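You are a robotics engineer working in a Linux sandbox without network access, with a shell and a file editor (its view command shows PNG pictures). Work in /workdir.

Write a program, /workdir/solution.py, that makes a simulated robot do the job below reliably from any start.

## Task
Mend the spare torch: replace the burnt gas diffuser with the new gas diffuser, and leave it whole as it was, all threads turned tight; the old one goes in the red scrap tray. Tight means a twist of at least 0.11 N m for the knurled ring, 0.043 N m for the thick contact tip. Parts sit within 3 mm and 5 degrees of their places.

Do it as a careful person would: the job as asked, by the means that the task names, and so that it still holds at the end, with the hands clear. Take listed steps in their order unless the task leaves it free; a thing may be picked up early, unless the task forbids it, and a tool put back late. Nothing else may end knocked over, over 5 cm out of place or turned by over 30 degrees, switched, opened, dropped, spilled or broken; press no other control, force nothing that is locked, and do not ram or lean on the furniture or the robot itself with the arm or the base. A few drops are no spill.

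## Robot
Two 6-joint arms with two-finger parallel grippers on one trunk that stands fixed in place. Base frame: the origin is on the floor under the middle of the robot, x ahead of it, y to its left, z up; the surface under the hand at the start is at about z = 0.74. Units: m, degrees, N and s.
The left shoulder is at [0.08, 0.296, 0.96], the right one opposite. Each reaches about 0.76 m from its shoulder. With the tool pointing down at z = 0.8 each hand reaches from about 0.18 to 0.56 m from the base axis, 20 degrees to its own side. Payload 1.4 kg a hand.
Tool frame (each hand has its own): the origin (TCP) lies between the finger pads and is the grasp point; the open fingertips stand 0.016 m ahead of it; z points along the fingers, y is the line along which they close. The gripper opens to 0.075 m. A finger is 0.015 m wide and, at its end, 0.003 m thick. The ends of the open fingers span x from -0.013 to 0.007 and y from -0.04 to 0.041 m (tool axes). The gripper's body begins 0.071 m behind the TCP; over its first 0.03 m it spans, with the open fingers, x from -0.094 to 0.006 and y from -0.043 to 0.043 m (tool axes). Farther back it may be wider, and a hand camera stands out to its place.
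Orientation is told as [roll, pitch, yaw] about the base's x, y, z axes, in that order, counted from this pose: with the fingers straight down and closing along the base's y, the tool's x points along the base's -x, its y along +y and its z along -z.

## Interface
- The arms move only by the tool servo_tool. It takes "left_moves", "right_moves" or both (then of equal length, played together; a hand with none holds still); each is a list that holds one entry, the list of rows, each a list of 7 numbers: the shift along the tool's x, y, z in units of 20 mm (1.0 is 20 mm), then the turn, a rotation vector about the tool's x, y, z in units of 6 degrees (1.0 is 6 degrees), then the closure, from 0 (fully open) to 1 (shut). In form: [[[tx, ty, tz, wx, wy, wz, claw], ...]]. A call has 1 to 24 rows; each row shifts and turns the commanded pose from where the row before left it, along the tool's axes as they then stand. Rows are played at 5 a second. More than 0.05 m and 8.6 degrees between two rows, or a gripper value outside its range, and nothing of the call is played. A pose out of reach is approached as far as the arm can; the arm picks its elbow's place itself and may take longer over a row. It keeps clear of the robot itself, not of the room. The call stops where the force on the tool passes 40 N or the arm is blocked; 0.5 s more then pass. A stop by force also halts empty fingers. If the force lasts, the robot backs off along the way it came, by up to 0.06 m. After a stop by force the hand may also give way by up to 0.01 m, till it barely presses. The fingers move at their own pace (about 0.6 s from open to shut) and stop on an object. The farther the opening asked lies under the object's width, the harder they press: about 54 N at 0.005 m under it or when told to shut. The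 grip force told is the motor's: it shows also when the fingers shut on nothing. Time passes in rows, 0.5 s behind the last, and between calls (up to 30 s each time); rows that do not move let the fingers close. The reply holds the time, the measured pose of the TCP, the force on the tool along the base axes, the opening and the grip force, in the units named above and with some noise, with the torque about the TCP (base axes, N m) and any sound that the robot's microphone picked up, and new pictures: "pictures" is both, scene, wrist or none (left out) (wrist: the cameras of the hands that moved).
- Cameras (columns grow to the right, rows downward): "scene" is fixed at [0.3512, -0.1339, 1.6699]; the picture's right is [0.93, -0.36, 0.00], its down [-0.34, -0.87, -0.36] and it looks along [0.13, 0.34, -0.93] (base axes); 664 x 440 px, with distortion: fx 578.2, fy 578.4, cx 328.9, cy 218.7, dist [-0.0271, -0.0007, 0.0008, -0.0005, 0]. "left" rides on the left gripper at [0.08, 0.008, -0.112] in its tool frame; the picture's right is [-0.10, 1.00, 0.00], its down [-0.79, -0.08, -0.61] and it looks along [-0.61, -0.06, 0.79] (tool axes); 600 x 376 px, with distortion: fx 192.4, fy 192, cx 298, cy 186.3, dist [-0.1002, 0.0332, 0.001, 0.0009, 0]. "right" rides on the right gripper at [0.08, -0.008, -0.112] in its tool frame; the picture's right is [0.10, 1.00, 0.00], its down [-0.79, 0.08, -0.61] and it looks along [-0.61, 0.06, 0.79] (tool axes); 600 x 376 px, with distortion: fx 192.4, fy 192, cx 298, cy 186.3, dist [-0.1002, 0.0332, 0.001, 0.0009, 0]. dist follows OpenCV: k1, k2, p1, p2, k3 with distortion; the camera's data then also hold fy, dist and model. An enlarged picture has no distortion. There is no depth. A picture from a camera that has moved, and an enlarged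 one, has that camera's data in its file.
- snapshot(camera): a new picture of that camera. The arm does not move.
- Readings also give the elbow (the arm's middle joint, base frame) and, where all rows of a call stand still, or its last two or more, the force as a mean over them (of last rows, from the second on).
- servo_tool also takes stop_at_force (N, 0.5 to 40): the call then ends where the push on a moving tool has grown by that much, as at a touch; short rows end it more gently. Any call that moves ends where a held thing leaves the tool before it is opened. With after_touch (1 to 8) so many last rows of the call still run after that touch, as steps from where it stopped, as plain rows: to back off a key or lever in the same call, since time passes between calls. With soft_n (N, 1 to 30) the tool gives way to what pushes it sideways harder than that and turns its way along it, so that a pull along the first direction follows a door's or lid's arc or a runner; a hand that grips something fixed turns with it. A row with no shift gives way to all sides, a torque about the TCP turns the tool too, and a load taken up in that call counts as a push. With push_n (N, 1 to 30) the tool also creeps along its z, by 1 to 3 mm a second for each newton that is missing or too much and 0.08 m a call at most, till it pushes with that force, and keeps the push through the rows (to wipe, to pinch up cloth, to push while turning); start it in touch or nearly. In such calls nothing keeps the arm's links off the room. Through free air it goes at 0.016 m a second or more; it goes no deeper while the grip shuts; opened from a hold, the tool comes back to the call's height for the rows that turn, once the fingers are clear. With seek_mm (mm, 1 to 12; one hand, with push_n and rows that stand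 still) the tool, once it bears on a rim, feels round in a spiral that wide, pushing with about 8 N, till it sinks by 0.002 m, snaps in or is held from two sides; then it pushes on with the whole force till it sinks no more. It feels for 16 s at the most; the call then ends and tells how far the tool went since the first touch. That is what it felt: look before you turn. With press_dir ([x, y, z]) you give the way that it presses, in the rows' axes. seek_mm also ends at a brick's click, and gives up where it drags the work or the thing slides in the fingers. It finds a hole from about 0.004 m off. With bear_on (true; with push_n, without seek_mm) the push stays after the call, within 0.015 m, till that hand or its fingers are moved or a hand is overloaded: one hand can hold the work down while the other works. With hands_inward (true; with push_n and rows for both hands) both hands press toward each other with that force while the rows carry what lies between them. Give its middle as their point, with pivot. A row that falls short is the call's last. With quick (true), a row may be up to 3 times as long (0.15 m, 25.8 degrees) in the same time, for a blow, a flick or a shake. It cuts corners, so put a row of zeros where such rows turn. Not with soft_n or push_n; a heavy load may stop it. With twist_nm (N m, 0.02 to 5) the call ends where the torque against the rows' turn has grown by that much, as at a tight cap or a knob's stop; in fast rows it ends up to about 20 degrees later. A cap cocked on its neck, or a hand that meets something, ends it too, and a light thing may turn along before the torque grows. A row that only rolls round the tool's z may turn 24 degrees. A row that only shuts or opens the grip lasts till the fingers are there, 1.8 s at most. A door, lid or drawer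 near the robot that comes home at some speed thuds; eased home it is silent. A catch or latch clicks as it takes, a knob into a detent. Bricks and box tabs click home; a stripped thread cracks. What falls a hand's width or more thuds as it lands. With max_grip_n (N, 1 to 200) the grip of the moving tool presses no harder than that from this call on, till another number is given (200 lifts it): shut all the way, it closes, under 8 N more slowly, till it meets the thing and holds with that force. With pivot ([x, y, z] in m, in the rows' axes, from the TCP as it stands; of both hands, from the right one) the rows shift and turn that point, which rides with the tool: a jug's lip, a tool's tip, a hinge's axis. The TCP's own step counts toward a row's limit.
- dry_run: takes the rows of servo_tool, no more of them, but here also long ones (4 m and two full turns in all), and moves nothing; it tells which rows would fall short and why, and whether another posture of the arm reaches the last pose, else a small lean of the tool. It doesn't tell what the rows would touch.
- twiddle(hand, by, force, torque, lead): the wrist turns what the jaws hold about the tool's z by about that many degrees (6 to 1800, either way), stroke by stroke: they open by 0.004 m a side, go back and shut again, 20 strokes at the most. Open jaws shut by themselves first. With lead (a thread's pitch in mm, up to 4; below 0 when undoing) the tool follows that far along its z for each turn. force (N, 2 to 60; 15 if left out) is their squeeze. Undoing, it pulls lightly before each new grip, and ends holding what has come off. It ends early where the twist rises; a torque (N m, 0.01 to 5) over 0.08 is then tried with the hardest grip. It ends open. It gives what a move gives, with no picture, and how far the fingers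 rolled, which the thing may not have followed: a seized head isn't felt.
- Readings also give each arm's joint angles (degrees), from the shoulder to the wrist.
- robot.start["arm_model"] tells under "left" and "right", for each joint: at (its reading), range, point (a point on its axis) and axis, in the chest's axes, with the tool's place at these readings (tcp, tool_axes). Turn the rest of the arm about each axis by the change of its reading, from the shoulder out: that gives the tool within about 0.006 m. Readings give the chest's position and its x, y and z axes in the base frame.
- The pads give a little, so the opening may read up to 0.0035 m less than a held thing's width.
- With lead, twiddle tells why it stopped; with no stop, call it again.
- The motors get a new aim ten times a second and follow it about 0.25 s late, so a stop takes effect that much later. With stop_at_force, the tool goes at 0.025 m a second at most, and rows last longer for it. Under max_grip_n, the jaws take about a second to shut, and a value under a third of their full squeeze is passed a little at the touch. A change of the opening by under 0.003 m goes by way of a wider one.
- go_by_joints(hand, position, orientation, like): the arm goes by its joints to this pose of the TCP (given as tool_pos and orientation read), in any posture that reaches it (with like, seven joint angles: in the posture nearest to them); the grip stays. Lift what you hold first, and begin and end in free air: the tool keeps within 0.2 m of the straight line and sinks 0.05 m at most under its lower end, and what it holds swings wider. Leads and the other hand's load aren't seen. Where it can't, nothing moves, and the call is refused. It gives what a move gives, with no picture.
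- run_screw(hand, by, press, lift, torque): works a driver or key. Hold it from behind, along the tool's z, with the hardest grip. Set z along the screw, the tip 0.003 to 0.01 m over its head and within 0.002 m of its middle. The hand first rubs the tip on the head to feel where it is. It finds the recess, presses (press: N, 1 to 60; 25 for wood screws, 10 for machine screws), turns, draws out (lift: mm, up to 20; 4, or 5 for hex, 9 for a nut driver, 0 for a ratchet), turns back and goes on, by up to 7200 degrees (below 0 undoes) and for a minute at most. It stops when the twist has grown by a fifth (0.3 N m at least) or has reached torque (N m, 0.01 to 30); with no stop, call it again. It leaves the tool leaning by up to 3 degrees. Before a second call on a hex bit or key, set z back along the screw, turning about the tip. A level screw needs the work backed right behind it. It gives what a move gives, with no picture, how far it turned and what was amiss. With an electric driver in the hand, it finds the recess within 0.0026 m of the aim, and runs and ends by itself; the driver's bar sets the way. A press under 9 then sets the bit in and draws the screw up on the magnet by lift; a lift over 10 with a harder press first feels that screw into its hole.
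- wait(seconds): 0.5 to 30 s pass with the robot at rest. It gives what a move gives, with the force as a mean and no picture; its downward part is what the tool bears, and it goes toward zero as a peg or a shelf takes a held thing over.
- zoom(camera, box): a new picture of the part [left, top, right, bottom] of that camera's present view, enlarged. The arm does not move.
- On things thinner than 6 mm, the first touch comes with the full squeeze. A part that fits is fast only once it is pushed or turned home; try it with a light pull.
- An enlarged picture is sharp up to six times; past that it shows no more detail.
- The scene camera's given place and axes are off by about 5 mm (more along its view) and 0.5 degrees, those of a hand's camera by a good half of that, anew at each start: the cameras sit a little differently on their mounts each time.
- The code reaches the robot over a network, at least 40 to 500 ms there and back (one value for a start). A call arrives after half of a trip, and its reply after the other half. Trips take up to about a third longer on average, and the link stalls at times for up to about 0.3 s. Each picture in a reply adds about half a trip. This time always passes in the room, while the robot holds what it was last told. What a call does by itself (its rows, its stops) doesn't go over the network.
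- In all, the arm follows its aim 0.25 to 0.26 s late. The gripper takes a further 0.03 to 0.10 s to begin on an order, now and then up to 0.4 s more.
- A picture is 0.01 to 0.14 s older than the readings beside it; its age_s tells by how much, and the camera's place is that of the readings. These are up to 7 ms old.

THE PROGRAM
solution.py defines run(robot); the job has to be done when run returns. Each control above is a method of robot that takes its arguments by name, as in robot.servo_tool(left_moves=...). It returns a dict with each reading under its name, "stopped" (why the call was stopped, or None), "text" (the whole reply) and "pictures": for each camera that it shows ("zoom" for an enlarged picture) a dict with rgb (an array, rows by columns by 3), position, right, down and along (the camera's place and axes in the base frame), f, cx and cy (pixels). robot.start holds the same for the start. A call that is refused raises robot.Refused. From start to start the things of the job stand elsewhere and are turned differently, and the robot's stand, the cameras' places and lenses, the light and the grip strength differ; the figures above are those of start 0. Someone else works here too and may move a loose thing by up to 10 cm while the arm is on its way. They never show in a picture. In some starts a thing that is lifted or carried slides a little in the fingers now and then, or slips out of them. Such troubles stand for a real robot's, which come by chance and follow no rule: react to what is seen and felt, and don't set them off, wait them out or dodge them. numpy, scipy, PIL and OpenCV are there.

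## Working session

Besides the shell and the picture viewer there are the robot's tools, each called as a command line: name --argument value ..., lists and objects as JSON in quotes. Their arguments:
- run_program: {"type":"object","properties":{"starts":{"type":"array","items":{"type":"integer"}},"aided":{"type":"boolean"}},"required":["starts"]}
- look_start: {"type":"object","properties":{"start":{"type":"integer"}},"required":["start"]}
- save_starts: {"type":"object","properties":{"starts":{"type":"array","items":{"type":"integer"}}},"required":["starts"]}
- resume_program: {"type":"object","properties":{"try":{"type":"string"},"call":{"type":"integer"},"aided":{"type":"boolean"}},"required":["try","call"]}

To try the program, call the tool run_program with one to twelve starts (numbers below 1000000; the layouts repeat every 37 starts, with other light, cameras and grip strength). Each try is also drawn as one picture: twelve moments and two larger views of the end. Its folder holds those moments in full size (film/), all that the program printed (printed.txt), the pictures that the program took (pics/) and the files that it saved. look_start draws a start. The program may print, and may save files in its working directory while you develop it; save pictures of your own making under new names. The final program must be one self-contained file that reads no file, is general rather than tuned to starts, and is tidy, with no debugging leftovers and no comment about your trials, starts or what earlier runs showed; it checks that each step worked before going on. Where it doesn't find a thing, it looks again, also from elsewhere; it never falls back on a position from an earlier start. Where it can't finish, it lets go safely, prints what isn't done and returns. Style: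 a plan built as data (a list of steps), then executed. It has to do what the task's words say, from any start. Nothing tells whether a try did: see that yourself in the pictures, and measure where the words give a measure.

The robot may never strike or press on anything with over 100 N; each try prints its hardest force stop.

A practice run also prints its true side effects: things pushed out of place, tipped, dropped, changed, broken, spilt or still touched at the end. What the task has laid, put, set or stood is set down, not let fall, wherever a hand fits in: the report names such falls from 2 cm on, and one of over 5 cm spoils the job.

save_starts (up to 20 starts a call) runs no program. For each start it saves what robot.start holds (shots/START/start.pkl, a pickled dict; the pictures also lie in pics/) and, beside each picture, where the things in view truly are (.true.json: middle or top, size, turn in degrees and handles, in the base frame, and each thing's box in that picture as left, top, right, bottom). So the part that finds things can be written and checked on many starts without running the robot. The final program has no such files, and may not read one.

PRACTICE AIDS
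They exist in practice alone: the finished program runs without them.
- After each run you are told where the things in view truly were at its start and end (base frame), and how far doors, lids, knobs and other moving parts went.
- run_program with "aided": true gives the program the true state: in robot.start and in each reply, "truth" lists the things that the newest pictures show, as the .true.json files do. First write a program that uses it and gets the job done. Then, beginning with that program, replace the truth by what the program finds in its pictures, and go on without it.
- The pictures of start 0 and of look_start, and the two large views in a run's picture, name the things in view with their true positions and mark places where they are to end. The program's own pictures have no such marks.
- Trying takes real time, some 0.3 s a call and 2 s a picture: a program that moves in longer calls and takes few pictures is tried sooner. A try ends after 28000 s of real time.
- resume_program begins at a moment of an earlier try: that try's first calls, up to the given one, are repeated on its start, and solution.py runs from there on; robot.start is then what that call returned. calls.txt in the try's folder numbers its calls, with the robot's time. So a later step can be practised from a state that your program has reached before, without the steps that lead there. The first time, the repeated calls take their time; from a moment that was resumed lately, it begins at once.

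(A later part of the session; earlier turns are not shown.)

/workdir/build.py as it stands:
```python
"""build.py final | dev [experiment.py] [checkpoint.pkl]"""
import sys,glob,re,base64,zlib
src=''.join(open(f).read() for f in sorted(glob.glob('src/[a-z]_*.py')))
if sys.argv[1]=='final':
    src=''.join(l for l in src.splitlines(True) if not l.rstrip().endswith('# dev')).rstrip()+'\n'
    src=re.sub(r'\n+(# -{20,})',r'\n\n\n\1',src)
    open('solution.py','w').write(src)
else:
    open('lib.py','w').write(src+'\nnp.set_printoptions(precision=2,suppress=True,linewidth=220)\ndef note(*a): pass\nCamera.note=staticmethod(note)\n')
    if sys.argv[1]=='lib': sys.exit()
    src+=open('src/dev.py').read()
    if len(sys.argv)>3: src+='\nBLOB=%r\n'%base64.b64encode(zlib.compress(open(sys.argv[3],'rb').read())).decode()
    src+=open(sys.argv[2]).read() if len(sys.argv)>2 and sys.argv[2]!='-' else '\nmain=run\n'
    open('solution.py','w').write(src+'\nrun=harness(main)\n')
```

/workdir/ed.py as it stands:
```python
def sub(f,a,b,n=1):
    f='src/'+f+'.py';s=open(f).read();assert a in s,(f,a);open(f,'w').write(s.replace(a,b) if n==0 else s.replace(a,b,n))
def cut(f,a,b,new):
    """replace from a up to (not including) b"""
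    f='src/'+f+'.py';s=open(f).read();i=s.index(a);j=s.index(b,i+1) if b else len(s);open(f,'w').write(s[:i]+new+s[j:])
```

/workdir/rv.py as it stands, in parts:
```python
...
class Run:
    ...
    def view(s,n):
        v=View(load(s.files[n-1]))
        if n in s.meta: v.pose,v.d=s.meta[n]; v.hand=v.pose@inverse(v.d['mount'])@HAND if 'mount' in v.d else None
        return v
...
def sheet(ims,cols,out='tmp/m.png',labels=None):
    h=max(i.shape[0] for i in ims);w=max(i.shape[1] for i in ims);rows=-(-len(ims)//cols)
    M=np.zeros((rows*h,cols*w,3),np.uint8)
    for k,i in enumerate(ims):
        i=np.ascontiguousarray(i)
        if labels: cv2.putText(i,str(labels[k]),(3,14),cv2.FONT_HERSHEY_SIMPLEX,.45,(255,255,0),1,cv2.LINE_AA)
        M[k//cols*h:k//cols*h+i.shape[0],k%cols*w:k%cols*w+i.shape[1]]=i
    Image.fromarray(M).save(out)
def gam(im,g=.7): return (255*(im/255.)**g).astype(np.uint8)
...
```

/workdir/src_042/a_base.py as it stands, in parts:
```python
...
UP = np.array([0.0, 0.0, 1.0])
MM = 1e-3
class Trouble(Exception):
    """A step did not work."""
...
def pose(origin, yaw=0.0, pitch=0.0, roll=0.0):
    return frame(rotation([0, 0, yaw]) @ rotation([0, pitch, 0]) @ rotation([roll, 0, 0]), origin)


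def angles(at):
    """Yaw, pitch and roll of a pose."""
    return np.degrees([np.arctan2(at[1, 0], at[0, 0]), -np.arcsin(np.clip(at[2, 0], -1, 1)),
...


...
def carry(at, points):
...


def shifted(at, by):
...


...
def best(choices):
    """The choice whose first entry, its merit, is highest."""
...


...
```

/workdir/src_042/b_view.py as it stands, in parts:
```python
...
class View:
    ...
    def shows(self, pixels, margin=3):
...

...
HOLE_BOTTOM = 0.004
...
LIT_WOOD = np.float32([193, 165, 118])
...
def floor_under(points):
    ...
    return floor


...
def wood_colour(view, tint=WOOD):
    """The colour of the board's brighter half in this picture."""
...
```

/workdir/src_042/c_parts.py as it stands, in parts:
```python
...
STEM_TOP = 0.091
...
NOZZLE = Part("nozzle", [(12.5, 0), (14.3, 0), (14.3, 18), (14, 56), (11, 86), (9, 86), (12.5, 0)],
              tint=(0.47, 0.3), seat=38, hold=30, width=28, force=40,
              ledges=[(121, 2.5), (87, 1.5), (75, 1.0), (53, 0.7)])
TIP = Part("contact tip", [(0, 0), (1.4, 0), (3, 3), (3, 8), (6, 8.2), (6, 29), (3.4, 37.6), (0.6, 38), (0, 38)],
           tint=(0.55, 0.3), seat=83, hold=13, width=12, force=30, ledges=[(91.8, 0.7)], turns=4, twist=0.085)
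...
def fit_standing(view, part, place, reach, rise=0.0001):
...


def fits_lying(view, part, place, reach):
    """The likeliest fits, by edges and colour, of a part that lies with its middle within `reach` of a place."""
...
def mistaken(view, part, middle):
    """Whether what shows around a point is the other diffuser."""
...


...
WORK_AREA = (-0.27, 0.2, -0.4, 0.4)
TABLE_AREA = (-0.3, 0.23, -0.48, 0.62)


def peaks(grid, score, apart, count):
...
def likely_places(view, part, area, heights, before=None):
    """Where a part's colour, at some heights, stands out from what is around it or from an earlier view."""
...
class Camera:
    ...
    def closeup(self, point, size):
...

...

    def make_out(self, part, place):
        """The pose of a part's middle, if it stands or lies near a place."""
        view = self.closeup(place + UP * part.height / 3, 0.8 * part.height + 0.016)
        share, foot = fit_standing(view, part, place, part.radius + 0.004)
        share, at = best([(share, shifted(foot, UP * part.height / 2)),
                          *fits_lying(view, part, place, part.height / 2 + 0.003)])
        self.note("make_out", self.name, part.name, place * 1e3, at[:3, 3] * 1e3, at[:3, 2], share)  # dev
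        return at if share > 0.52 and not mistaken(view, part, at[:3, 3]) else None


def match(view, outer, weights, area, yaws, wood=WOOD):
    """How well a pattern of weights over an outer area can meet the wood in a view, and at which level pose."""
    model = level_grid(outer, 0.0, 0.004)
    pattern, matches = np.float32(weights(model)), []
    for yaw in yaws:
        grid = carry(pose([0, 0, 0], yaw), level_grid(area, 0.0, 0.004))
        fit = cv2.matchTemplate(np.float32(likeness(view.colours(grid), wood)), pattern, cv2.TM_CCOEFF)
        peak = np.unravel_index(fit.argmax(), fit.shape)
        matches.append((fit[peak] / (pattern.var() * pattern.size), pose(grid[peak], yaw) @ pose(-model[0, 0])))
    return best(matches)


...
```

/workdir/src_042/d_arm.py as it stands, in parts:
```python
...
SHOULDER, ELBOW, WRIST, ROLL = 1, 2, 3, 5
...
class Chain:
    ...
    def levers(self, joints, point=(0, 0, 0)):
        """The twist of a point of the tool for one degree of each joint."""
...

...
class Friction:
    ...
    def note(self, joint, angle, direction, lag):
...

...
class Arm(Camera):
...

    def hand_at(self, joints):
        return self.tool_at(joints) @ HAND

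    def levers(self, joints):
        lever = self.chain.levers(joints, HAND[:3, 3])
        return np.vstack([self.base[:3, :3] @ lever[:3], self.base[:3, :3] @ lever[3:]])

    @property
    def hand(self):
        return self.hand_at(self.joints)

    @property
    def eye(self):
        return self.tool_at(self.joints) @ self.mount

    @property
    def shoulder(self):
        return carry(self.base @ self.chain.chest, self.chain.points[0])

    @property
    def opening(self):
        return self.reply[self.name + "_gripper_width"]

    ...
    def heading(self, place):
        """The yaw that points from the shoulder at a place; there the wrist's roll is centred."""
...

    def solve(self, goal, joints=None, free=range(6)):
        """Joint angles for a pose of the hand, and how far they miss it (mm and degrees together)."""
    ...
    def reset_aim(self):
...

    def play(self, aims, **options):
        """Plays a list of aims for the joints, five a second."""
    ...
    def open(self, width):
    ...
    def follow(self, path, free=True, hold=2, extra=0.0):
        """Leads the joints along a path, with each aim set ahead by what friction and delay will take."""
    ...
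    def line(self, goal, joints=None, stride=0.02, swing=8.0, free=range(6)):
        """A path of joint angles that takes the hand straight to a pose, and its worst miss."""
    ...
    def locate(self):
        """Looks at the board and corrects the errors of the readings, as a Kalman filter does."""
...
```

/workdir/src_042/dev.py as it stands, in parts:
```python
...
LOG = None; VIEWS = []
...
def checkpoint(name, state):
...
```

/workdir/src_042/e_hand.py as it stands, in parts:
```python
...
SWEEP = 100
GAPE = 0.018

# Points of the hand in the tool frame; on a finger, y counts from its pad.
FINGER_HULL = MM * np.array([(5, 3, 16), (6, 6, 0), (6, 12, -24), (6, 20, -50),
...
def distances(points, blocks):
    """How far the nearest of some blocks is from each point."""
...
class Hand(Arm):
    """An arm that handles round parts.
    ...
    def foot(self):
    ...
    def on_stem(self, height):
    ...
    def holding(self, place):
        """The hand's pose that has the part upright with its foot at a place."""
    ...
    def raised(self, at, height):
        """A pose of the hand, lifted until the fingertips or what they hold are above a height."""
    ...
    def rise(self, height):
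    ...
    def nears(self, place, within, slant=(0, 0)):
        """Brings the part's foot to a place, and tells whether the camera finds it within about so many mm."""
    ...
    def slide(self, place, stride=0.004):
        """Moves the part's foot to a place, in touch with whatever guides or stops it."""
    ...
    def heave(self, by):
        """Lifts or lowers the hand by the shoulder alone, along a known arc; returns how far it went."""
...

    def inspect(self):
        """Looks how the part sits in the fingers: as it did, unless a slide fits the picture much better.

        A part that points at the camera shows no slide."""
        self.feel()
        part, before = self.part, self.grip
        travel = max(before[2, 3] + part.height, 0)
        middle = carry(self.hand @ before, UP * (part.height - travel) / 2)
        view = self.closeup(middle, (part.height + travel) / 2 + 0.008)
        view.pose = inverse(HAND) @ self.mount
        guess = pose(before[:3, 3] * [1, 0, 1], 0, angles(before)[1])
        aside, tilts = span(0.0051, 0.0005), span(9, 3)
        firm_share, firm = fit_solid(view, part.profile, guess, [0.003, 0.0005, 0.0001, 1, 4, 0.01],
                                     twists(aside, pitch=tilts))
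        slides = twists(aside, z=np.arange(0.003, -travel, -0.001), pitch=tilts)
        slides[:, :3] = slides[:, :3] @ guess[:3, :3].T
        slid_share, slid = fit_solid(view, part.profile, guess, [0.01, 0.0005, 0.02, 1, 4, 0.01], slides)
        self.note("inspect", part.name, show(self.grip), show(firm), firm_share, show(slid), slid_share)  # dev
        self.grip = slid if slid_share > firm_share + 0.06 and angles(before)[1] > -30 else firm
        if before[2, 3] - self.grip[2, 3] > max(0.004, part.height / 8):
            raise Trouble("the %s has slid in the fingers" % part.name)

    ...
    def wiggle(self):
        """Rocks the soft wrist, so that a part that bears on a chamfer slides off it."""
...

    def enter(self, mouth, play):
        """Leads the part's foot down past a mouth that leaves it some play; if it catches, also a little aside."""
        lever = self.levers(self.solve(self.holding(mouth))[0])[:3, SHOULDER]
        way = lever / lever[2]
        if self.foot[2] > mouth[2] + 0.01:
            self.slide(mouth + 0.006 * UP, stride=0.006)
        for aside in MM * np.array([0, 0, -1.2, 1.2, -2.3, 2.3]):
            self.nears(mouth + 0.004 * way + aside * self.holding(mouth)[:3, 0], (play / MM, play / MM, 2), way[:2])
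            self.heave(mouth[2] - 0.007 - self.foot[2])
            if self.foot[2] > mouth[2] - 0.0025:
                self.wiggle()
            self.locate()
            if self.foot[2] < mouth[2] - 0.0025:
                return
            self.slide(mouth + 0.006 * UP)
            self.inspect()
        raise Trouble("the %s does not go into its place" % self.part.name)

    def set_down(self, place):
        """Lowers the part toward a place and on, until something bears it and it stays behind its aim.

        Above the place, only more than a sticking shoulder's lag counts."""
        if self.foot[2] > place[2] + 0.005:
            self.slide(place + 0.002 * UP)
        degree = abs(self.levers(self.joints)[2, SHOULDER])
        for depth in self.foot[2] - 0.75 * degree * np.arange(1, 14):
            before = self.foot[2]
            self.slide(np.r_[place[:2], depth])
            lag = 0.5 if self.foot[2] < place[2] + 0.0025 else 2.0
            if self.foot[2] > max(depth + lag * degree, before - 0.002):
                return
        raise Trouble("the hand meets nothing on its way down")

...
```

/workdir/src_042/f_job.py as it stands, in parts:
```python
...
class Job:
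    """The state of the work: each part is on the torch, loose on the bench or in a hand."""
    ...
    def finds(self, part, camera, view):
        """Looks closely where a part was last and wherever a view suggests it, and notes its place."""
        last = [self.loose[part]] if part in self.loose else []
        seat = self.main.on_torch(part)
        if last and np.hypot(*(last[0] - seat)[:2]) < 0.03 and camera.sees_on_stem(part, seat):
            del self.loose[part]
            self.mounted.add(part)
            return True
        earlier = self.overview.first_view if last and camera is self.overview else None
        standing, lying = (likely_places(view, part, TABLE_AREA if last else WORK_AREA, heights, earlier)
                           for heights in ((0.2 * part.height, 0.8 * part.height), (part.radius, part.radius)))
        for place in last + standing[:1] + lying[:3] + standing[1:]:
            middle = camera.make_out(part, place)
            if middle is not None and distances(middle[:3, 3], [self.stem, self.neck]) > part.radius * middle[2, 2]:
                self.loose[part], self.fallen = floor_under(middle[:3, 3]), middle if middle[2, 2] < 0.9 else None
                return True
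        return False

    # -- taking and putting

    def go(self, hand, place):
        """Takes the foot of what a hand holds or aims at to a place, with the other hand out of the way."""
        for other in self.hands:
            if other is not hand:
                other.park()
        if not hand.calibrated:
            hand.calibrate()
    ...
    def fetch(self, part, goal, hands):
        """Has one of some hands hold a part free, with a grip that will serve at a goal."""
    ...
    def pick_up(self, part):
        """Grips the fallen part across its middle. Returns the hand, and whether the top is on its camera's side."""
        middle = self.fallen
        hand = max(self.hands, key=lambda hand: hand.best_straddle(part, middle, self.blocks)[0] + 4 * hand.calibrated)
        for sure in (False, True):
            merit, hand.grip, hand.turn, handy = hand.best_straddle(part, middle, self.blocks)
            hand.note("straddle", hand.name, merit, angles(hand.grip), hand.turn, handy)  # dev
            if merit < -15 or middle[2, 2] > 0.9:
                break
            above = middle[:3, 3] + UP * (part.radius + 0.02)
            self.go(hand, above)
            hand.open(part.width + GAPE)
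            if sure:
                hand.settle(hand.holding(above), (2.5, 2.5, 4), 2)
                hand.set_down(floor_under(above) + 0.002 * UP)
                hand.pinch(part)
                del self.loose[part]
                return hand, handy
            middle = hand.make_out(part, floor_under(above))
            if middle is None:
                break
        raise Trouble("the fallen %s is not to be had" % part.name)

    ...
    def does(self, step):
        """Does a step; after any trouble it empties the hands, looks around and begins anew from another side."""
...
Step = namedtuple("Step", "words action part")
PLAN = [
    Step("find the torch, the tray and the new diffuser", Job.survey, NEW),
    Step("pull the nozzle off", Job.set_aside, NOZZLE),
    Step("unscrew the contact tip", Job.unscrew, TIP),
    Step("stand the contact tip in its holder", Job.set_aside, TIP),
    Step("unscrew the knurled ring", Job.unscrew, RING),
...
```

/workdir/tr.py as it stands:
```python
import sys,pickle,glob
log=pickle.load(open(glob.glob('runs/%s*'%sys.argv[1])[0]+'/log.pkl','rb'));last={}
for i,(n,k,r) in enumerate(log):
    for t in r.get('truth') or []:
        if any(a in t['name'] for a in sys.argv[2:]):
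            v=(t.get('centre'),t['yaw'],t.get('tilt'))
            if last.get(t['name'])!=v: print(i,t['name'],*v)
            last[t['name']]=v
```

```bash
cd /workdir && python3 - <<'E'
from ed import *
cut('e_hand','    def enter(self, mouth, play):','    def set_down','''    def enter(self, mouth, play):
        """Leads the part's foot down past a mouth that leaves it some play; if it catches, also a little aside.

        The height of a part seen end on is in doubt, and is corrected by where it touches the rim."""
        lever = self.levers(self.solve(self.holding(mouth))[0])[:3, SHOULDER]
        way, doubt = lever / lever[2], 0.002 * self.end_on
        start = pose(mouth + (0.004 + doubt) * way, self.heading(mouth) + self.turn)
        if self.foot[2] > mouth[2] + 0.01:
            self.slide(mouth + (0.006 + doubt) * UP, stride=0.006)
        for aside in ASIDES:
            self.nears(carry(start, aside), (play / MM, play / MM, 2), way[:2])
            self.heave(mouth[2] - 0.007 - doubt - self.foot[2])
            sunk = mouth[2] - self.foot[2]
            if sunk < 0.0025 + doubt:
                self.wiggle()
            self.locate()
            if mouth[2] - self.foot[2] > 0.0025 + doubt:
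                return
            if self.end_on:
                self.grip = self.grip @ pose(sunk * UP)
            self.slide(mouth + (0.006 + doubt) * UP)
            self.inspect()
        raise Trouble("the %s does not go into its place" % self.part.name)

''')
sub('e_hand','''GAPE = 0.018
''','''GAPE = 0.018
ASIDES = MM * np.transpose([(0, 0, -1.2, 1.2, 0, 0, -2.3, 2.3), (0, 0, 0, 0, -1.5, 1.5, 0, 0), np.zeros(8)])
''')
sub('e_hand','''    def inspect(self):
        """Looks how the part sits in the fingers: as it did, unless a slide fits the picture much better.

        A part that points at the camera shows no slide."""
''','''    @property
    def end_on(self):
        """Whether the part points at the camera, so that no slide along its axis shows."""
        return angles(self.grip)[1] < -30

    def inspect(self):
        """Looks how the part sits in the fingers: as it did, unless a slide fits the picture much better."""
''')
sub('e_hand','and angles(before)[1] > -30 else firm','and not self.end_on else firm')
E
python3 build.py lib; cat > tmp/f1.py <<'E'
import sys;sys.path.insert(0,'/workdir')
from rv import *
R=Run('042_start113');g=LIT_WOOD/wood_colour(R.view(1))
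a=R.view(2);b=R.view(193);a.rgb*=g;b.rgb*=g
for h in ((.2*TIP.height,.8*TIP.height),(TIP.radius,)*2): print(np.array(likely_places(b,TIP,TABLE_AREA,h,a))*1e3)
E
python3 tmp/f1.py
```

```text
[[   9.  -232.5    0. ]
 [-109.5  259.5  -10. ]
 [ -51.    94.5    0. ]
 [  60.  -118.5    0. ]
 [  -9.    -4.5   11.8]]
[[  13.5 -241.5    0. ]
 [-109.5  262.5  -10. ]
 [ -49.5   94.5    0. ]
 [  63.  -121.5    0. ]
 [  -7.5   -4.5   11.8]]
```

```bash
cd /workdir && python3 - <<'E'
from ed import *
cut('c_parts','    def make_out(self, part, place):','def match(','''    def make_out(self, part, place):
        """How well a part that stands or lies near a place fits the picture, and the pose of its middle."""
        view = self.closeup(place + UP * part.height / 3, 0.8 * part.height + 0.016)
        share, foot = fit_standing(view, part, place, part.radius + 0.004)
        can_stand = part is not TIP or floor_under(foot[:3, 3])[2] == HOLE_BOTTOM
        share, at = best([(share * can_stand, shifted(foot, UP * part.height / 2)),
                          *fits_lying(view, part, place, part.height / 2 + 0.003)])
        self.note("make_out", self.name, part.name, place * 1e3, at[:3, 3] * 1e3, at[:3, 2], share)  # dev
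        return 0.0 if mistaken(view, part, at[:3, 3]) else share, at


''')
sub('c_parts','''TABLE_AREA = (-0.3, 0.23, -0.48, 0.62)
''','''TABLE_AREA = (-0.3, 0.23, -0.48, 0.62)
FAIR_FIT, SURE_FIT = 0.52, 0.66
''')
cut('f_job','        for place in last + standing[:1]','    # -- taking and putting','''        places, sightings = last + standing[:1] + lying + standing[1:], [(FAIR_FIT, None)]
        while places and best(sightings)[0] < SURE_FIT:
            share, middle = camera.make_out(part, places[0])
            if distances(middle[:3, 3], [self.stem, self.neck]) > part.radius * middle[2, 2]:
                sightings.append((share, middle))
            places = [place for place in places if np.linalg.norm(place - places[0]) > 0.004]
        middle = best(sightings)[1]
        if middle is not None:
            self.loose[part], self.fallen = floor_under(middle[:3, 3]), middle if middle[2, 2] < 0.9 else None
        return middle is not None

''')
sub('f_job','''            middle = hand.make_out(part, floor_under(above))
            if middle is None:
''','''            share, middle = hand.make_out(part, floor_under(above))
            if share < FAIR_FIT:
''')
E
cat > e22.py <<'E'

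# deliberate drops in mid-carry, to exercise the recovery
DROP = {}
_travel = Hand.travel
def travel(self, goal, height):
    if self.part in DROP:
        share = DROP.pop(self.part)
        self.rise(height); self.reset_aim()
        path = self.line(self.raised(goal, height))[0]
        self.follow(path[:max(1, int(share * len(path)))], hold=0)
        note('DROP', self.part.name, self.foot * 1e3)
        self.open(self.part.width + .004); self.claw = 1.; self.play([self.aim] * 8)
        raise Trouble("dropped")
    _travel(self, goal, height)
Hand.travel = travel
ATTEMPT_TURNS = ATTEMPT_TURNS[:5]
_print = print
def print(*a, **k):
    if k: _print(*a, **k)
def there_and_back(job, part):
    if part in DROP:
        hand = job.fetch(part, job.main.on_stem(STEM_TOP), [job.main]); hand.turn = 0
        job.go(hand, hand.on_stem(job.cruise))
def main(robot):
    job = Job(robot); out = []
    rng = np.random.default_rng(int(abs(robot.start['left_tool_pos'][0]) * 1e4))
    for number, step in enumerate(PLAN[:10]):
        note("STEP", number, step.words); checkpoint("s%d" % number, (job, number))
        if number in (7, 8): DROP[step.part] = rng.uniform(.1, .85)
        t = LOG.t; ok = job.does(step)
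        if number > 6 or not ok: out.append('%d %s %s %.0fs' % (number, step.part.name, ok, LOG.t - t))
        if not ok: break
    for part in (TIP, NOZZLE) if number > 6 else ():
        note("STEP", 20, part.name); DROP[part] = rng.uniform(.1, .85); t = LOG.t
        ok = job.does(Step("test", there_and_back, part)); out.append('%s %s %.0fs' % (part.name, ok, LOG.t - t))
    _print('; '.join(out))
E
python3 build.py dev e22.py && python3 -c "import solution"
```

```text
(no output)
```

run_program --starts '[185,186,187,188,189,190,191,192,193,194]' --aided true

```text
start 185: the program ran to its end; ended at 1050 s after 655 calls; force stops 0; side effects: none; picture: runs/043_start185/film.png
truly, at the start (base frame, m): new gas diffuser middle [0.417, 0.049, 0.761], turned 120.0 degrees; thick contact tip middle [0.452, 0.2, 0.852], turned -90.0 degrees; copper nozzle middle [0.452, 0.2, 0.831], turned -90.0 degrees; scrap top [0.52, 0.057, 0.754], turned 3.0 degrees; spare torch neck middle [0.505, 0.2, 0.795], turned -90.0 degrees; torch parts board middle [0.52, 0.2, 0.751], turned -90.0 degrees; red scrap tray middle [0.52, 0.057, 0.762], turned 3.0 degrees
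truly, at the end (base frame, m): new gas diffuser middle [0.452, 0.2, 0.814], turned -156.0 degrees; knurled ring middle [0.452, 0.2, 0.831], turned -69.0 degrees; thick contact tip middle [0.436, 0.335, 0.773], turned 81.0 degrees; copper nozzle middle [0.352, 0.308, 0.783], turned 7.0 degrees; burnt gas diffuser middle [0.521, 0.056, 0.765], turned -123.0 degrees; scrap top [0.52, 0.057, 0.754], turned 3.0 degrees
7 new diffuser True 101s; 8 knurled ring True 87s; 9 knurled ring True 106s; contact tip True 232s; nozzle True 145s

start 186: the program ran to its end; ended at 1768 s after 891 calls; force stops 0; side effects: none; picture: runs/043_start186/film.png
truly, at the start (base frame, m): new gas diffuser middle [0.379, 0.052, 0.751], turned 153.0 degrees; thick contact tip middle [0.452, 0.1, 0.852], turned -90.0 degrees; copper nozzle middle [0.452, 0.1, 0.831], turned -90.0 degrees; scrap top [0.46, -0.135, 0.754], turned -90.0 degrees; spare torch neck middle [0.505, 0.1, 0.795], turned -90.0 degrees; red scrap tray middle [0.46, -0.135, 0.762], turned -90.0 degrees; torch parts board middle [0.52, 0.1, 0.751], turned -90.0 degrees
truly, at the end (base frame, m): new gas diffuser middle [0.452, 0.1, 0.814], turned 115.0 degrees; knurled ring middle [0.213, 0.206, 0.748], turned 6.0 degrees; thick contact tip middle [0.447, 0.129, 0.781], turned -24.0 degrees; copper nozzle middle [0.349, 0.289, 0.783], turned 9.0 degrees; burnt gas diffuser middle [0.462, -0.139, 0.765], turned -113.0 degrees; scrap top [0.46, -0.135, 0.754], turned -90.0 degrees
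7 new diffuser True 116s; 8 knurled ring False 153s; contact tip False 787s; nozzle True 234s

start 187: the program ran to its end; ended at 3450 s after 1954 calls; force stops 0; side effects: none; picture: runs/043_start187/film.png
truly, at the start (base frame, m): new gas diffuser middle [0.566, -0.071, 0.761], turned -139.0 degrees; thick contact tip middle [0.502, 0.05, 0.852], turned -90.0 degrees; copper nozzle middle [0.502, 0.05, 0.831], turned -90.0 degrees; scrap top [0.51, -0.185, 0.754], turned -90.0 degrees; red scrap tray middle [0.51, -0.185, 0.762], turned -90.0 degrees; spare torch neck middle [0.555, 0.05, 0.795], turned -90.0 degrees; torch parts board middle [0.57, 0.05, 0.751], turned -90.0 degrees
truly, at the end (base frame, m): 
7 new diffuser True 144s; 8 knurled ring True 239s; 9 knurled ring False 1939s; contact tip False 409s; nozzle True 140s

start 188: the program ran to its end; ended at 1327 s after 649 calls; force stops 0; side effects: none; picture: runs/043_start188/film.png
truly, at the start (base frame, m): new gas diffuser middle [0.497, -0.098, 0.761], turned 84.0 degrees; thick contact tip middle [0.452, 0.1, 0.852], turned -90.0 degrees; copper nozzle middle [0.452, 0.1, 0.831], turned -90.0 degrees; scrap top [0.412, -0.122, 0.754], turned -5.0 degrees; red scrap tray middle [0.412, -0.122, 0.762], turned -5.0 degrees; spare torch neck middle [0.504, 0.1, 0.795], turned -90.0 degrees; torch parts board middle [0.52, 0.1, 0.751], turned -90.0 degrees
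truly, at the end (base frame, m): new gas diffuser middle [0.452, 0.1, 0.814], turned -20.0 degrees; knurled ring middle [0.452, 0.1, 0.831], turned -84.0 degrees; thick contact tip middle [0.436, 0.235, 0.773], turned 20.0 degrees; copper nozzle middle [0.362, 0.297, 0.783], turned -59.0 degrees; burnt gas diffuser middle [0.411, -0.123, 0.765], turned -115.0 degrees; scrap top [0.412, -0.122, 0.754], turned -5.0 degrees
7 new diffuser True 279s; 8 knurled ring True 123s; 9 knurled ring True 182s; contact tip True 199s; nozzle True 50s

start 189: the program ran to its end; ended at 1443 s after 796 calls; force stops 0; side effects: none; picture: runs/043_start189/film.png
truly, at the start (base frame, m): new gas diffuser middle [0.49, -0.057, 0.761], turned -125.0 degrees; thick contact tip middle [0.502, 0.15, 0.852], turned -90.0 degrees; copper nozzle middle [0.502, 0.15, 0.831], turned -90.0 degrees; scrap top [0.391, 0.004, 0.749], turned 23.0 degrees; red scrap tray middle [0.39, 0.004, 0.758], turned 23.0 degrees; spare torch neck middle [0.555, 0.15, 0.795], turned -90.0 degrees; torch parts board middle [0.57, 0.15, 0.751], turned -90.0 degrees
truly, at the end (base frame, m): new gas diffuser middle [0.502, 0.149, 0.814], turned -88.0 degrees; knurled ring middle [0.501, 0.15, 0.831], turned -90.0 degrees; thick contact tip middle [0.491, 0.236, 0.769], turned -18.0 degrees; copper nozzle middle [0.359, 0.29, 0.783], turned -21.0 degrees; burnt gas diffuser middle [0.388, 0.002, 0.76], turned -113.0 degrees; scrap top [0.39, 0.004, 0.749], turned 23.0 degrees
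7 new diffuser True 250s; 8 knurled ring True 97s; 9 knurled ring True 125s; contact tip False 406s; nozzle True 139s

start 190: the program ran to its end; ended at 1364 s after 801 calls; force stops 0; side effects: none; picture: runs/043_start190/film.png
truly, at the start (base frame, m): new gas diffuser middle [0.474, -0.004, 0.761], turned -132.0 degrees; thick contact tip middle [0.452, 0.1, 0.852], turned -90.0 degrees; copper nozzle middle [0.452, 0.1, 0.831], turned -90.0 degrees; scrap top [0.46, -0.135, 0.754], turned -90.0 degrees; red scrap tray middle [0.46, -0.135, 0.762], turned -90.0 degrees; spare torch neck middle [0.505, 0.1, 0.795], turned -90.0 degrees; torch parts board middle [0.52, 0.1, 0.751], turned -90.0 degrees
truly, at the end (base frame, m): new gas diffuser middle [0.452, 0.1, 0.814], turned -140.0 degrees; knurled ring middle [0.452, 0.1, 0.831], turned -91.0 degrees; thick contact tip middle [0.436, 0.234, 0.773], turned 54.0 degrees; copper nozzle middle [0.421, 0.162, 0.805], turned -81.0 degrees; burnt gas diffuser middle [0.465, -0.143, 0.765], turned -112.0 degrees; scrap top [0.46, -0.136, 0.754], turned -90.0 degrees
7 new diffuser True 224s; 8 knurled ring True 173s; 9 knurled ring True 120s; contact tip True 372s; nozzle True 47s

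start 191: the program ran to its end; ended at 1545 s after 854 calls; force stops 0; side effects: none; picture: runs/043_start191/film.png
truly, at the start (base frame, m): new gas diffuser middle [0.365, -0.046, 0.751], turned -126.0 degrees; thick contact tip middle [0.452, 0.1, 0.852], turned -90.0 degrees; copper nozzle middle [0.452, 0.1, 0.831], turned -90.0 degrees; scrap top [0.511, -0.076, 0.754], turned 76.0 degrees; spare torch neck middle [0.505, 0.1, 0.795], turned -90.0 degrees; torch parts board middle [0.52, 0.1, 0.751], turned -90.0 degrees; red scrap tray middle [0.511, -0.076, 0.762], turned 76.0 degrees
truly, at the end (base frame, m): new gas diffuser middle [0.452, 0.1, 0.814], turned 32.0 degrees; knurled ring middle [0.452, 0.1, 0.831], turned -76.0 degrees; thick contact tip middle [0.354, 0.282, 0.746], turned 174.0 degrees; copper nozzle middle [0.365, 0.348, 0.783], turned -2.0 degrees; burnt gas diffuser middle [0.512, -0.078, 0.765], turned -104.0 degrees; scrap top [0.511, -0.076, 0.754], turned 76.0 degrees
7 new diffuser True 243s; 8 knurled ring True 115s; 9 knurled ring True 120s; contact tip False 435s; nozzle True 196s

start 192: the program ran to its end; ended at 2265 s after 1159 calls; force stops 0; side effects: none; picture: runs/043_start192/film.png
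truly, at the start (base frame, m): new gas diffuser middle [0.397, -0.077, 0.751], turned 138.0 degrees; thick contact tip middle [0.502, 0.05, 0.852], turned -90.0 degrees; copper nozzle middle [0.502, 0.05, 0.831], turned -90.0 degrees; scrap top [0.553, -0.138, 0.754], turned 99.0 degrees; spare torch neck middle [0.555, 0.05, 0.795], turned -90.0 degrees; red scrap tray middle [0.553, -0.138, 0.762], turned 99.0 degrees; torch parts board middle [0.57, 0.05, 0.751], turned -90.0 degrees
truly, at the end (base frame, m): new gas diffuser middle [0.501, 0.05, 0.814], turned 16.0 degrees; knurled ring middle [0.501, 0.05, 0.831], turned -66.0 degrees; thick contact tip middle [0.485, 0.186, 0.773], turned 173.0 degrees; copper nozzle middle [0.37, 0.302, 0.783], turned -146.0 degrees; burnt gas diffuser middle [0.553, -0.139, 0.765], turned -134.0 degrees; scrap top [0.553, -0.138, 0.754], turned 99.0 degrees; spare torch neck middle [0.553, 0.05, 0.795], turned -90.0 degrees; torch parts board middle [0.57, 0.05, 0.751], turned -90.0 degrees; red scrap tray middle [0.553, -0.138, 0.762], turned 99.0 degrees
7 new diffuser True 116s; 8 knurled ring True 250s; 9 knurled ring True 180s; contact tip True 732s; nozzle True 307s

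start 193: the program ran to its end; ended at 1455 s after 803 calls; force stops 0; side effects: none; picture: runs/043_start193/film.png
truly, at the start (base frame, m): new gas diffuser middle [0.34, -0.04, 0.751], turned -81.0 degrees; thick contact tip middle [0.452, 0.1, 0.852], turned -90.0 degrees; copper nozzle middle [0.452, 0.1, 0.831], turned -90.0 degrees; scrap top [0.46, -0.135, 0.754], turned -90.0 degrees; spare torch neck middle [0.504, 0.1, 0.795], turned -90.0 degrees; red scrap tray middle [0.46, -0.135, 0.762], turned -90.0 degrees; torch parts board middle [0.52, 0.1, 0.751], turned -90.0 degrees
truly, at the end (base frame, m): new gas diffuser middle [0.452, 0.099, 0.814], turned -56.0 degrees; knurled ring middle [0.203, 0.095, 0.748], turned -110.0 degrees; thick contact tip middle [0.447, 0.148, 0.781], turned -22.0 degrees; copper nozzle middle [0.355, 0.31, 0.783], turned -14.0 degrees; burnt gas diffuser middle [0.463, -0.138, 0.765], turned -110.0 degrees; scrap top [0.46, -0.135, 0.754], turned -90.0 degrees
7 new diffuser True 94s; 8 knurled ring False 147s; contact tip False 668s; nozzle True 134s

start 194: the program ran to its end; ended at 1124 s after 643 calls; force stops 0; side effects: none; picture: runs/043_start194/film.png
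truly, at the start (base frame, m): new gas diffuser middle [0.443, 0.05, 0.761], turned 141.0 degrees; thick contact tip middle [0.452, 0.15, 0.852], turned -90.0 degrees; copper nozzle middle [0.452, 0.15, 0.831], turned -90.0 degrees; scrap top [0.401, -0.06, 0.754], turned -153.0 degrees; red scrap tray middle [0.401, -0.06, 0.762], turned -153.0 degrees; spare torch neck middle [0.505, 0.15, 0.795], turned -90.0 degrees; torch parts board middle [0.52, 0.15, 0.751], turned -90.0 degrees
truly, at the end (base frame, m): new gas diffuser middle [0.452, 0.15, 0.814], turned 93.0 degrees; knurled ring middle [0.183, 0.158, 0.748], turned 37.0 degrees; thick contact tip middle [0.434, 0.286, 0.773], turned -117.0 degrees; copper nozzle middle [0.426, 0.195, 0.805], turned -86.0 degrees; burnt gas diffuser middle [0.402, -0.064, 0.765], turned -116.0 degrees; scrap top [0.401, -0.06, 0.754], turned -153.0 degrees
7 new diffuser True 116s; 8 knurled ring False 161s; contact tip True 391s; nozzle True 47s
```

```bash
cd /workdir && cat > tmp/story.sh <<'E'
# story.sh run from to name
awk "/STEP $2/{f=1} f&&/STEP/&&!/STEP $2/{exit} f" runs/$1/dbg.txt | grep "DROP\|make_out\|straddle\|TROUBLE\|regripped\|fetch\| spot\|on_stem\|!!\|tight" | sed 's/TROUBLE.*Trouble:/TROUBLE/' | cut -c1-130 | head -${3:-24}
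E
for s in 186 193 194; do echo "== $s"; sh tmp/story.sh 043_start$s "8 " 14; python3 tr.py 043_start$s ring | tail -2; done; for s in 186 189 193; do python3 tr.py 043_start$s "contact tip" | tail -1; done
```

```text
== 186
#318 p95 593s fetch left knurled ring 12 [0. -0. 0.]
#324 p97 604s spot left knurled ring [-100.38 79.71 -10. ] [-100.36 79.78 -9.98 -0.03 -0.01] 0.778
#338 p102 626s DROP knurled ring [-49.04 41.74 110.9 ]
#339 p102 627s !! servo_tool None ['heard: thud']
#340 p102 630s TROUBLE dropped
#348 p104 639s make_out scene knurled ring [-50.5 40.49 0. ] [-51.44 48.28 19.17] [-0.99 -0. -0.16] 0.394
#349 p105 639s make_out scene knurled ring [-238.5 106.5 -10. ] [-239.56 105.42 -0.82] [0.11 -0.99 0.02] 0.862
#349 p105 639s straddle right 12.6 [0. 12. 0.] 23.5 True
#363 p109 675s !! servo_tool None ["right hand out of reach, approached as far as the arm can: row 16 (row 16: the arm would meet 
#364 p109 676s TROUBLE a move ended early (out of reach)
#369 p111 682s make_out scene knurled ring [-239.56 105.42 -10. ] [-239.71 105.46 -0.8 ] [0.11 -0.99 0.02] 0.838
#369 p111 682s straddle right 13.3 [0. 12. 0.] 29.3 True
#373 p111 696s !! servo_tool None ["right hand out of reach, approached as far as the arm can: row 6 (row 6: the arm would meet th
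#374 p111 697s TROUBLE a move ended early (out of reach)
339 knurled ring [0.217, 0.207, 0.749] -147.0 87
340 knurled ring [0.213, 0.206, 0.748] 6.0 90
== 193
#304 p92 506s fetch left knurled ring 12 [0. -0. 0.]
#310 p94 515s spot left knurled ring [-101.03 81.48 -10. ] [-101.09 81.96 -9.99 -0.01 -0.01] 0.773
#326 p99 540s DROP knurled ring [-51.1 41.1 110.2]
#327 p99 541s !! servo_tool None ['heard: thud']
#328 p99 544s TROUBLE dropped
#336 p101 552s make_out scene knurled ring [-53.36 41.98 -10. ] [-46.99 35.31 -4. ] [0. 0. 1.] 0.305
#337 p102 552s make_out scene knurled ring [-249. -4.5 -10. ] [-247.85 -9.16 9.08] [0.94 -0.35 0.01] 0.832
#337 p102 552s straddle left 7.01 [0. -0. 0.] 39.7 False
#343 p104 564s make_out left knurled ring [-247.85 -9.16 -10. ] [-247.85 -9.16 -4. ] [0. 0. 1.] 0
#343 p104 564s TROUBLE the fallen knurled ring is not to be had
#348 p106 572s make_out scene knurled ring [-247.85 -9.16 -10. ] [-248.62 -5.48 -0.99] [0.93 -0.36 0.01] 0.829
#348 p106 572s straddle left 8.96 [0. -0. 0.] 39.2 False
#354 p108 584s make_out left knurled ring [-248.62 -5.48 -10. ] [-248.62 -5.48 -4. ] [0. 0. 1.] 0
#354 p108 584s TROUBLE the fallen knurled ring is not to be had
326 knurled ring [0.401, 0.141, 0.867] -54.0 0
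327 knurled ring [0.203, 0.095, 0.748] -110.0 90
== 194
#304 p92 524s fetch left knurled ring 12 [0. -0. 0.]
#310 p94 534s spot left knurled ring [-99.83 79.94 -10. ] [-99.57 80.57 -9.98 -0.02 -0.01] 0.711
#321 p98 548s DROP knurled ring [-49.78 41.87 110.71]
#323 p98 552s TROUBLE dropped
#331 p100 560s make_out scene knurled ring [-51.79 41.61 0. ] [-51.82 51.36 19.08] [-0.99 -0. -0.16] 0.425
#332 p101 560s make_out scene knurled ring [-7.5 -100.5 0. ] [-18.62 -110.58 18.78] [0.79 0.61 0.08] 0.135
#333 p102 560s make_out scene knurled ring [-201. -42. -10.] [-201.68 -41.58 9. ] [-0.96 0.28 0.01] 0.888
#333 p102 560s straddle left 13.6 [0. -0. 0.] 28.7 True
#339 p104 576s make_out left knurled ring [-201.68 -41.58 -10. ] [-200.17 -42.75 -0.69] [-0.96 0.27 0.01] 0.688
#339 p104 576s straddle left 13.5 [0. -0. 0.] 29.1 True
#345 p105 587s !! servo_tool None ["left hand out of reach, approached as far as the arm can: row 8 (row 8: the arm would meet the
#348 p105 591s !! servo_tool None ["left hand out of reach, approached as far as the arm can: row 2 (row 2: the arm would meet the
#350 p105 593s !! servo_tool None ["left hand out of reach, approached as far as the arm can: row 1 (row 1: the arm would meet the
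#352 p105 594s !! servo_tool None ["left hand out of reach, approached as far as the arm can: row 1 (row 1: the arm would meet the
355 knurled ring [0.253, 0.106, 0.748] 73.0 90
364 knurled ring [0.183, 0.158, 0.748] 37.0 90
417 thick contact tip [0.447, 0.129, 0.781] -24.0 0
543 thick contact tip [0.491, 0.236, 0.769] -18.0 0
407 thick contact tip [0.447, 0.148, 0.781] -22.0 0
```

```bash
cd /workdir && sh tmp/story.sh 043_start187 "8 " 16; sh tmp/story.sh 043_start187 "9 " 8;  python3 tr.py 043_start187 ring | awk 'NR%14==0' | sed -n 2,16p; for s in 185 188 189 190 191 192; do echo $s $(python3 tr.py 043_start$s ring | tail -1) / $(python3 tr.py 043_start$s "new gas" | tail -1) $(grep " tight " runs/043_start$s/dbg.txt | cut -c1-40); done
```

```text
#396 p118 722s fetch left knurled ring 11.7 [0. 2. 0.]
#402 p120 732s spot left knurled ring [-99.54 82.44 -10. ] [-99.86 82.93 -9.98 -0.02 -0.02] 0.773
#416 p125 753s DROP knurled ring [-50.02 43.38 107.91]
#418 p125 758s TROUBLE dropped
#426 p127 767s make_out scene knurled ring [-52.14 45.12 -10. ] [-48.73 54.62 9.28] [-0.99 -0. -0.16] 0.358
#427 p128 767s make_out scene knurled ring [66. -120. 0.] [66. -120. 6.] [0. 0. 1.] 0
#428 p129 767s make_out scene knurled ring [-268.5 75. -10. ] [-268.68 74.01 -1.33] [-0.48 -0.87 0.03] 0.762
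#428 p129 767s straddle right 14.5 [0. -0. 0.] -9.66 True
#435 p131 786s make_out right knurled ring [-268.68 74.01 -10. ] [-269.33 74.96 -1.76] [-0.47 -0.88 0.02] 0.72
#435 p131 786s straddle right 14.5 [0. -0. 0.] -9.18 True
#461 p133 841s regripped [7.4 -1. 1. 0.7 -41.4 -0.3] [-132.7 -300.2 -5.5 50.9 -30.6 0.5] foot [-128.3 -296.26 -0.9 ] [0.4 -0.2 0.4
#478 p137 872s make_out scene knurled ring [-130.32 -301.22 -10. ] [-129.41 -304.25 -4. ] [-0. 0. 1.] 0.453
#479 p138 872s make_out scene knurled ring [66. -120. 0.] [66. -120. 6.] [0. 0. 1.] 0
#480 p139 872s make_out scene knurled ring [-1.5 -4.5 11.8] [-3.56 0.17 20.82] [0.91 0.4 0.04] 0.436
#481 p140 872s make_out scene knurled ring [-118.5 262.5 -10. ] [-125.07 249.38 -4. ] [-0. -0. 1.] 0.357
#482 p141 872s make_out scene knurled ring [12. -235.5 0. ] [9.26 -235.36 6. ] [-0. 0. 1.] 0.384
#525 p155 961s STEP 9 tighten the knurled ring
#805 p189 1424s TROUBLE the knurled ring does not run true on its thread
#819 p193 1444s spot left knurled ring [-95.38 78.12 -10. ] [-95.6 78.42 -10. -0.01 -0.01] 0.749
#824 p195 1452s make_out scene knurled ring [-95.6 78.42 -10. ] [-95.55 76.24 -4. ] [-0. 0. 1.] 0.827
#824 p195 1452s fetch left knurled ring 11.3 [0. 4. 0.]
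#831 p197 1466s spot left knurled ring [-95.55 76.24 -10. ] [-95.46 77.75 -9.98 -0.03 -0.01] 0.776
#937 p225 1686s TROUBLE the knurled ring does not take its thread
#945 p227 1695s on_stem scene knurled ring [-0.66 -0.24 77.67] 0.837 0.828
451 knurled ring [0.367, -0.253, 0.759] -38.0 91
510 knurled ring [0.503, 0.05, 0.864] -75.0 179
536 knurled ring [0.501, 0.05, 0.831] -158.0 179
556 knurled ring [0.502, 0.051, 0.832] -97.0 177
579 knurled ring [0.501, 0.05, 0.832] -40.0 176
599 knurled ring [0.501, 0.05, 0.831] 94.0 179
613 knurled ring [0.501, 0.05, 0.831] -46.0 176
634 knurled ring [0.502, 0.05, 0.832] -157.0 177
649 knurled ring [0.502, 0.05, 0.831] 73.0 180
665 knurled ring [0.502, 0.05, 0.832] -56.0 176
685 knurled ring [0.502, 0.05, 0.831] 180.0 178
699 knurled ring [0.502, 0.051, 0.831] 39.0 177
715 knurled ring [0.501, 0.051, 0.831] -64.0 177
764 knurled ring [0.501, 0.051, 0.831] -87.0 179
800 knurled ring [0.501, 0.051, 0.831] 5.0 178
185 437 knurled ring [0.452, 0.2, 0.831] -69.0 0 / 564 new gas diffuser [0.452, 0.2, 0.814] -156.0 0 #436 p116 669s tight -0.0111 0.055 [0.04
188 521 knurled ring [0.452, 0.1, 0.831] -84.0 0 / 513 new gas diffuser [0.452, 0.1, 0.814] -20.0 0 #521 p133 1072s tight -0.1 0.055 [0.09,
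189 519 knurled ring [0.501, 0.15, 0.831] -90.0 0 / 518 new gas diffuser [0.502, 0.149, 0.814] -88.0 180 #519 p136 893s tight -0.0278 0.055 [0.1,
190 561 knurled ring [0.452, 0.1, 0.831] -91.0 0 / 558 new gas diffuser [0.452, 0.1, 0.814] -140.0 0 #560 p152 940s tight -0.0389 0.055 [0.06
191 523 knurled ring [0.452, 0.1, 0.831] -76.0 0 / 601 new gas diffuser [0.452, 0.1, 0.814] 32.0 180 #522 p132 909s tight -0.0444 0.055 [0.06
192 676 knurled ring [0.501, 0.05, 0.831] -66.0 0 / 662 new gas diffuser [0.501, 0.05, 0.814] 16.0 0 #675 p173 1221s tight -0.0778 0.055 [0.0
```

```bash
cd /workdir && grep -h -o "row [0-9]*: the arm would meet[^\"]*" runs/043_start*/dbg.txt | cut -c1-220 | sed 's/row [0-9]*//' | sort | uniq -c | sort -rn | head -5; grep -h "spot left new\|make_out left new" runs/043_start189/dbg.txt runs/043_start188/dbg.txt | cut -c1-120; grep "ring" runs/043_start187/dbg.txt | grep "spot\|make_out right\|on_stem" | cut -c1-60 | head -8
```

```text
      3 : the arm would meet the robot's body; short by 0.004 m and 0.0 degrees)
      2 : the arm would meet the robot's body; short by 0.009 m and 1.0 degrees)
      2 : the arm would meet the robot's body; short by 0.008 m and 1.0 degrees)
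      1 : the arm would meet the robot's body; short by 0.016 m and 0.0 degrees)
      1 : the arm would meet the robot's body; short by 0.014 m and 1.0 degrees)
#243 p72 438s spot left new diffuser [-12.52 -207.4 0. ] [-12.37 -206.84 0.01 -0.01 0.01] 0.636
#339 p96 624s spot left new diffuser [-138.75 -301.29 -10. ] [-138.21 -301.29 -9.98 -0.01 -0. ] 0.686
#372 p109 675s spot left new diffuser [-0.88 0.71 53. ] [-1.42 0.92 54.36 0.01 -0.01] 0.674
#331 p92 716s spot left new diffuser [-171.51 -299.67 -10. ] [-171.48 -298.9 -9.98 -0. -0.01] 0.717
#361 p104 772s spot left new diffuser [-0.6 0.93 53. ] [-0.56 0.97 53.52 -0.02 -0. ] 0.679
#155 p48 282s on_stem left knurled ring [0.83 1.85 76.82] 0.
#232 p67 427s spot left knurled ring [-99.62 80.53 -10. ] [-
#402 p120 732s spot left knurled ring [-99.54 82.44 -10. ] [
#435 p131 786s make_out right knurled ring [-268.68 74.01 -1
#487 p143 890s make_out right knurled ring [-130.32 -301.22 
#496 p145 912s spot left knurled ring [-129.81 -303.28 -10. 
#819 p193 1444s spot left knurled ring [-95.38 78.12 -10. ] 
#831 p197 1466s spot left knurled ring [-95.55 76.24 -10. ] 
```

```bash
cd /workdir && cat > tmp/look.py <<'E'
import sys;sys.path.insert(0,'/workdir')
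from rv import *
ims=[];labs=[]
for a in sys.argv[3:]:
    r,n=a.split(':');v=Run(r).view(int(n));h,w=v.rgb.shape[:2];c=int(sys.argv[2])
    im=v.rgb[h//2-c:h//2+c,w//2-c:w//2+c].clip(0,255).astype(np.uint8);ims.append(gam(cv2.resize(im,(300,300),interpolation=cv2.INTER_CUBIC),.8));labs.append(a[9:])
sheet(ims,int(sys.argv[1]),labels=labs)
E
python3 tmp/look.py 4 130 043_start189:72 043_start189:96 043_start188:104 043_start189:109 043_start187:120 043_start187:197 043_start187:131 043_start187:195
```

```text
(no output)
```

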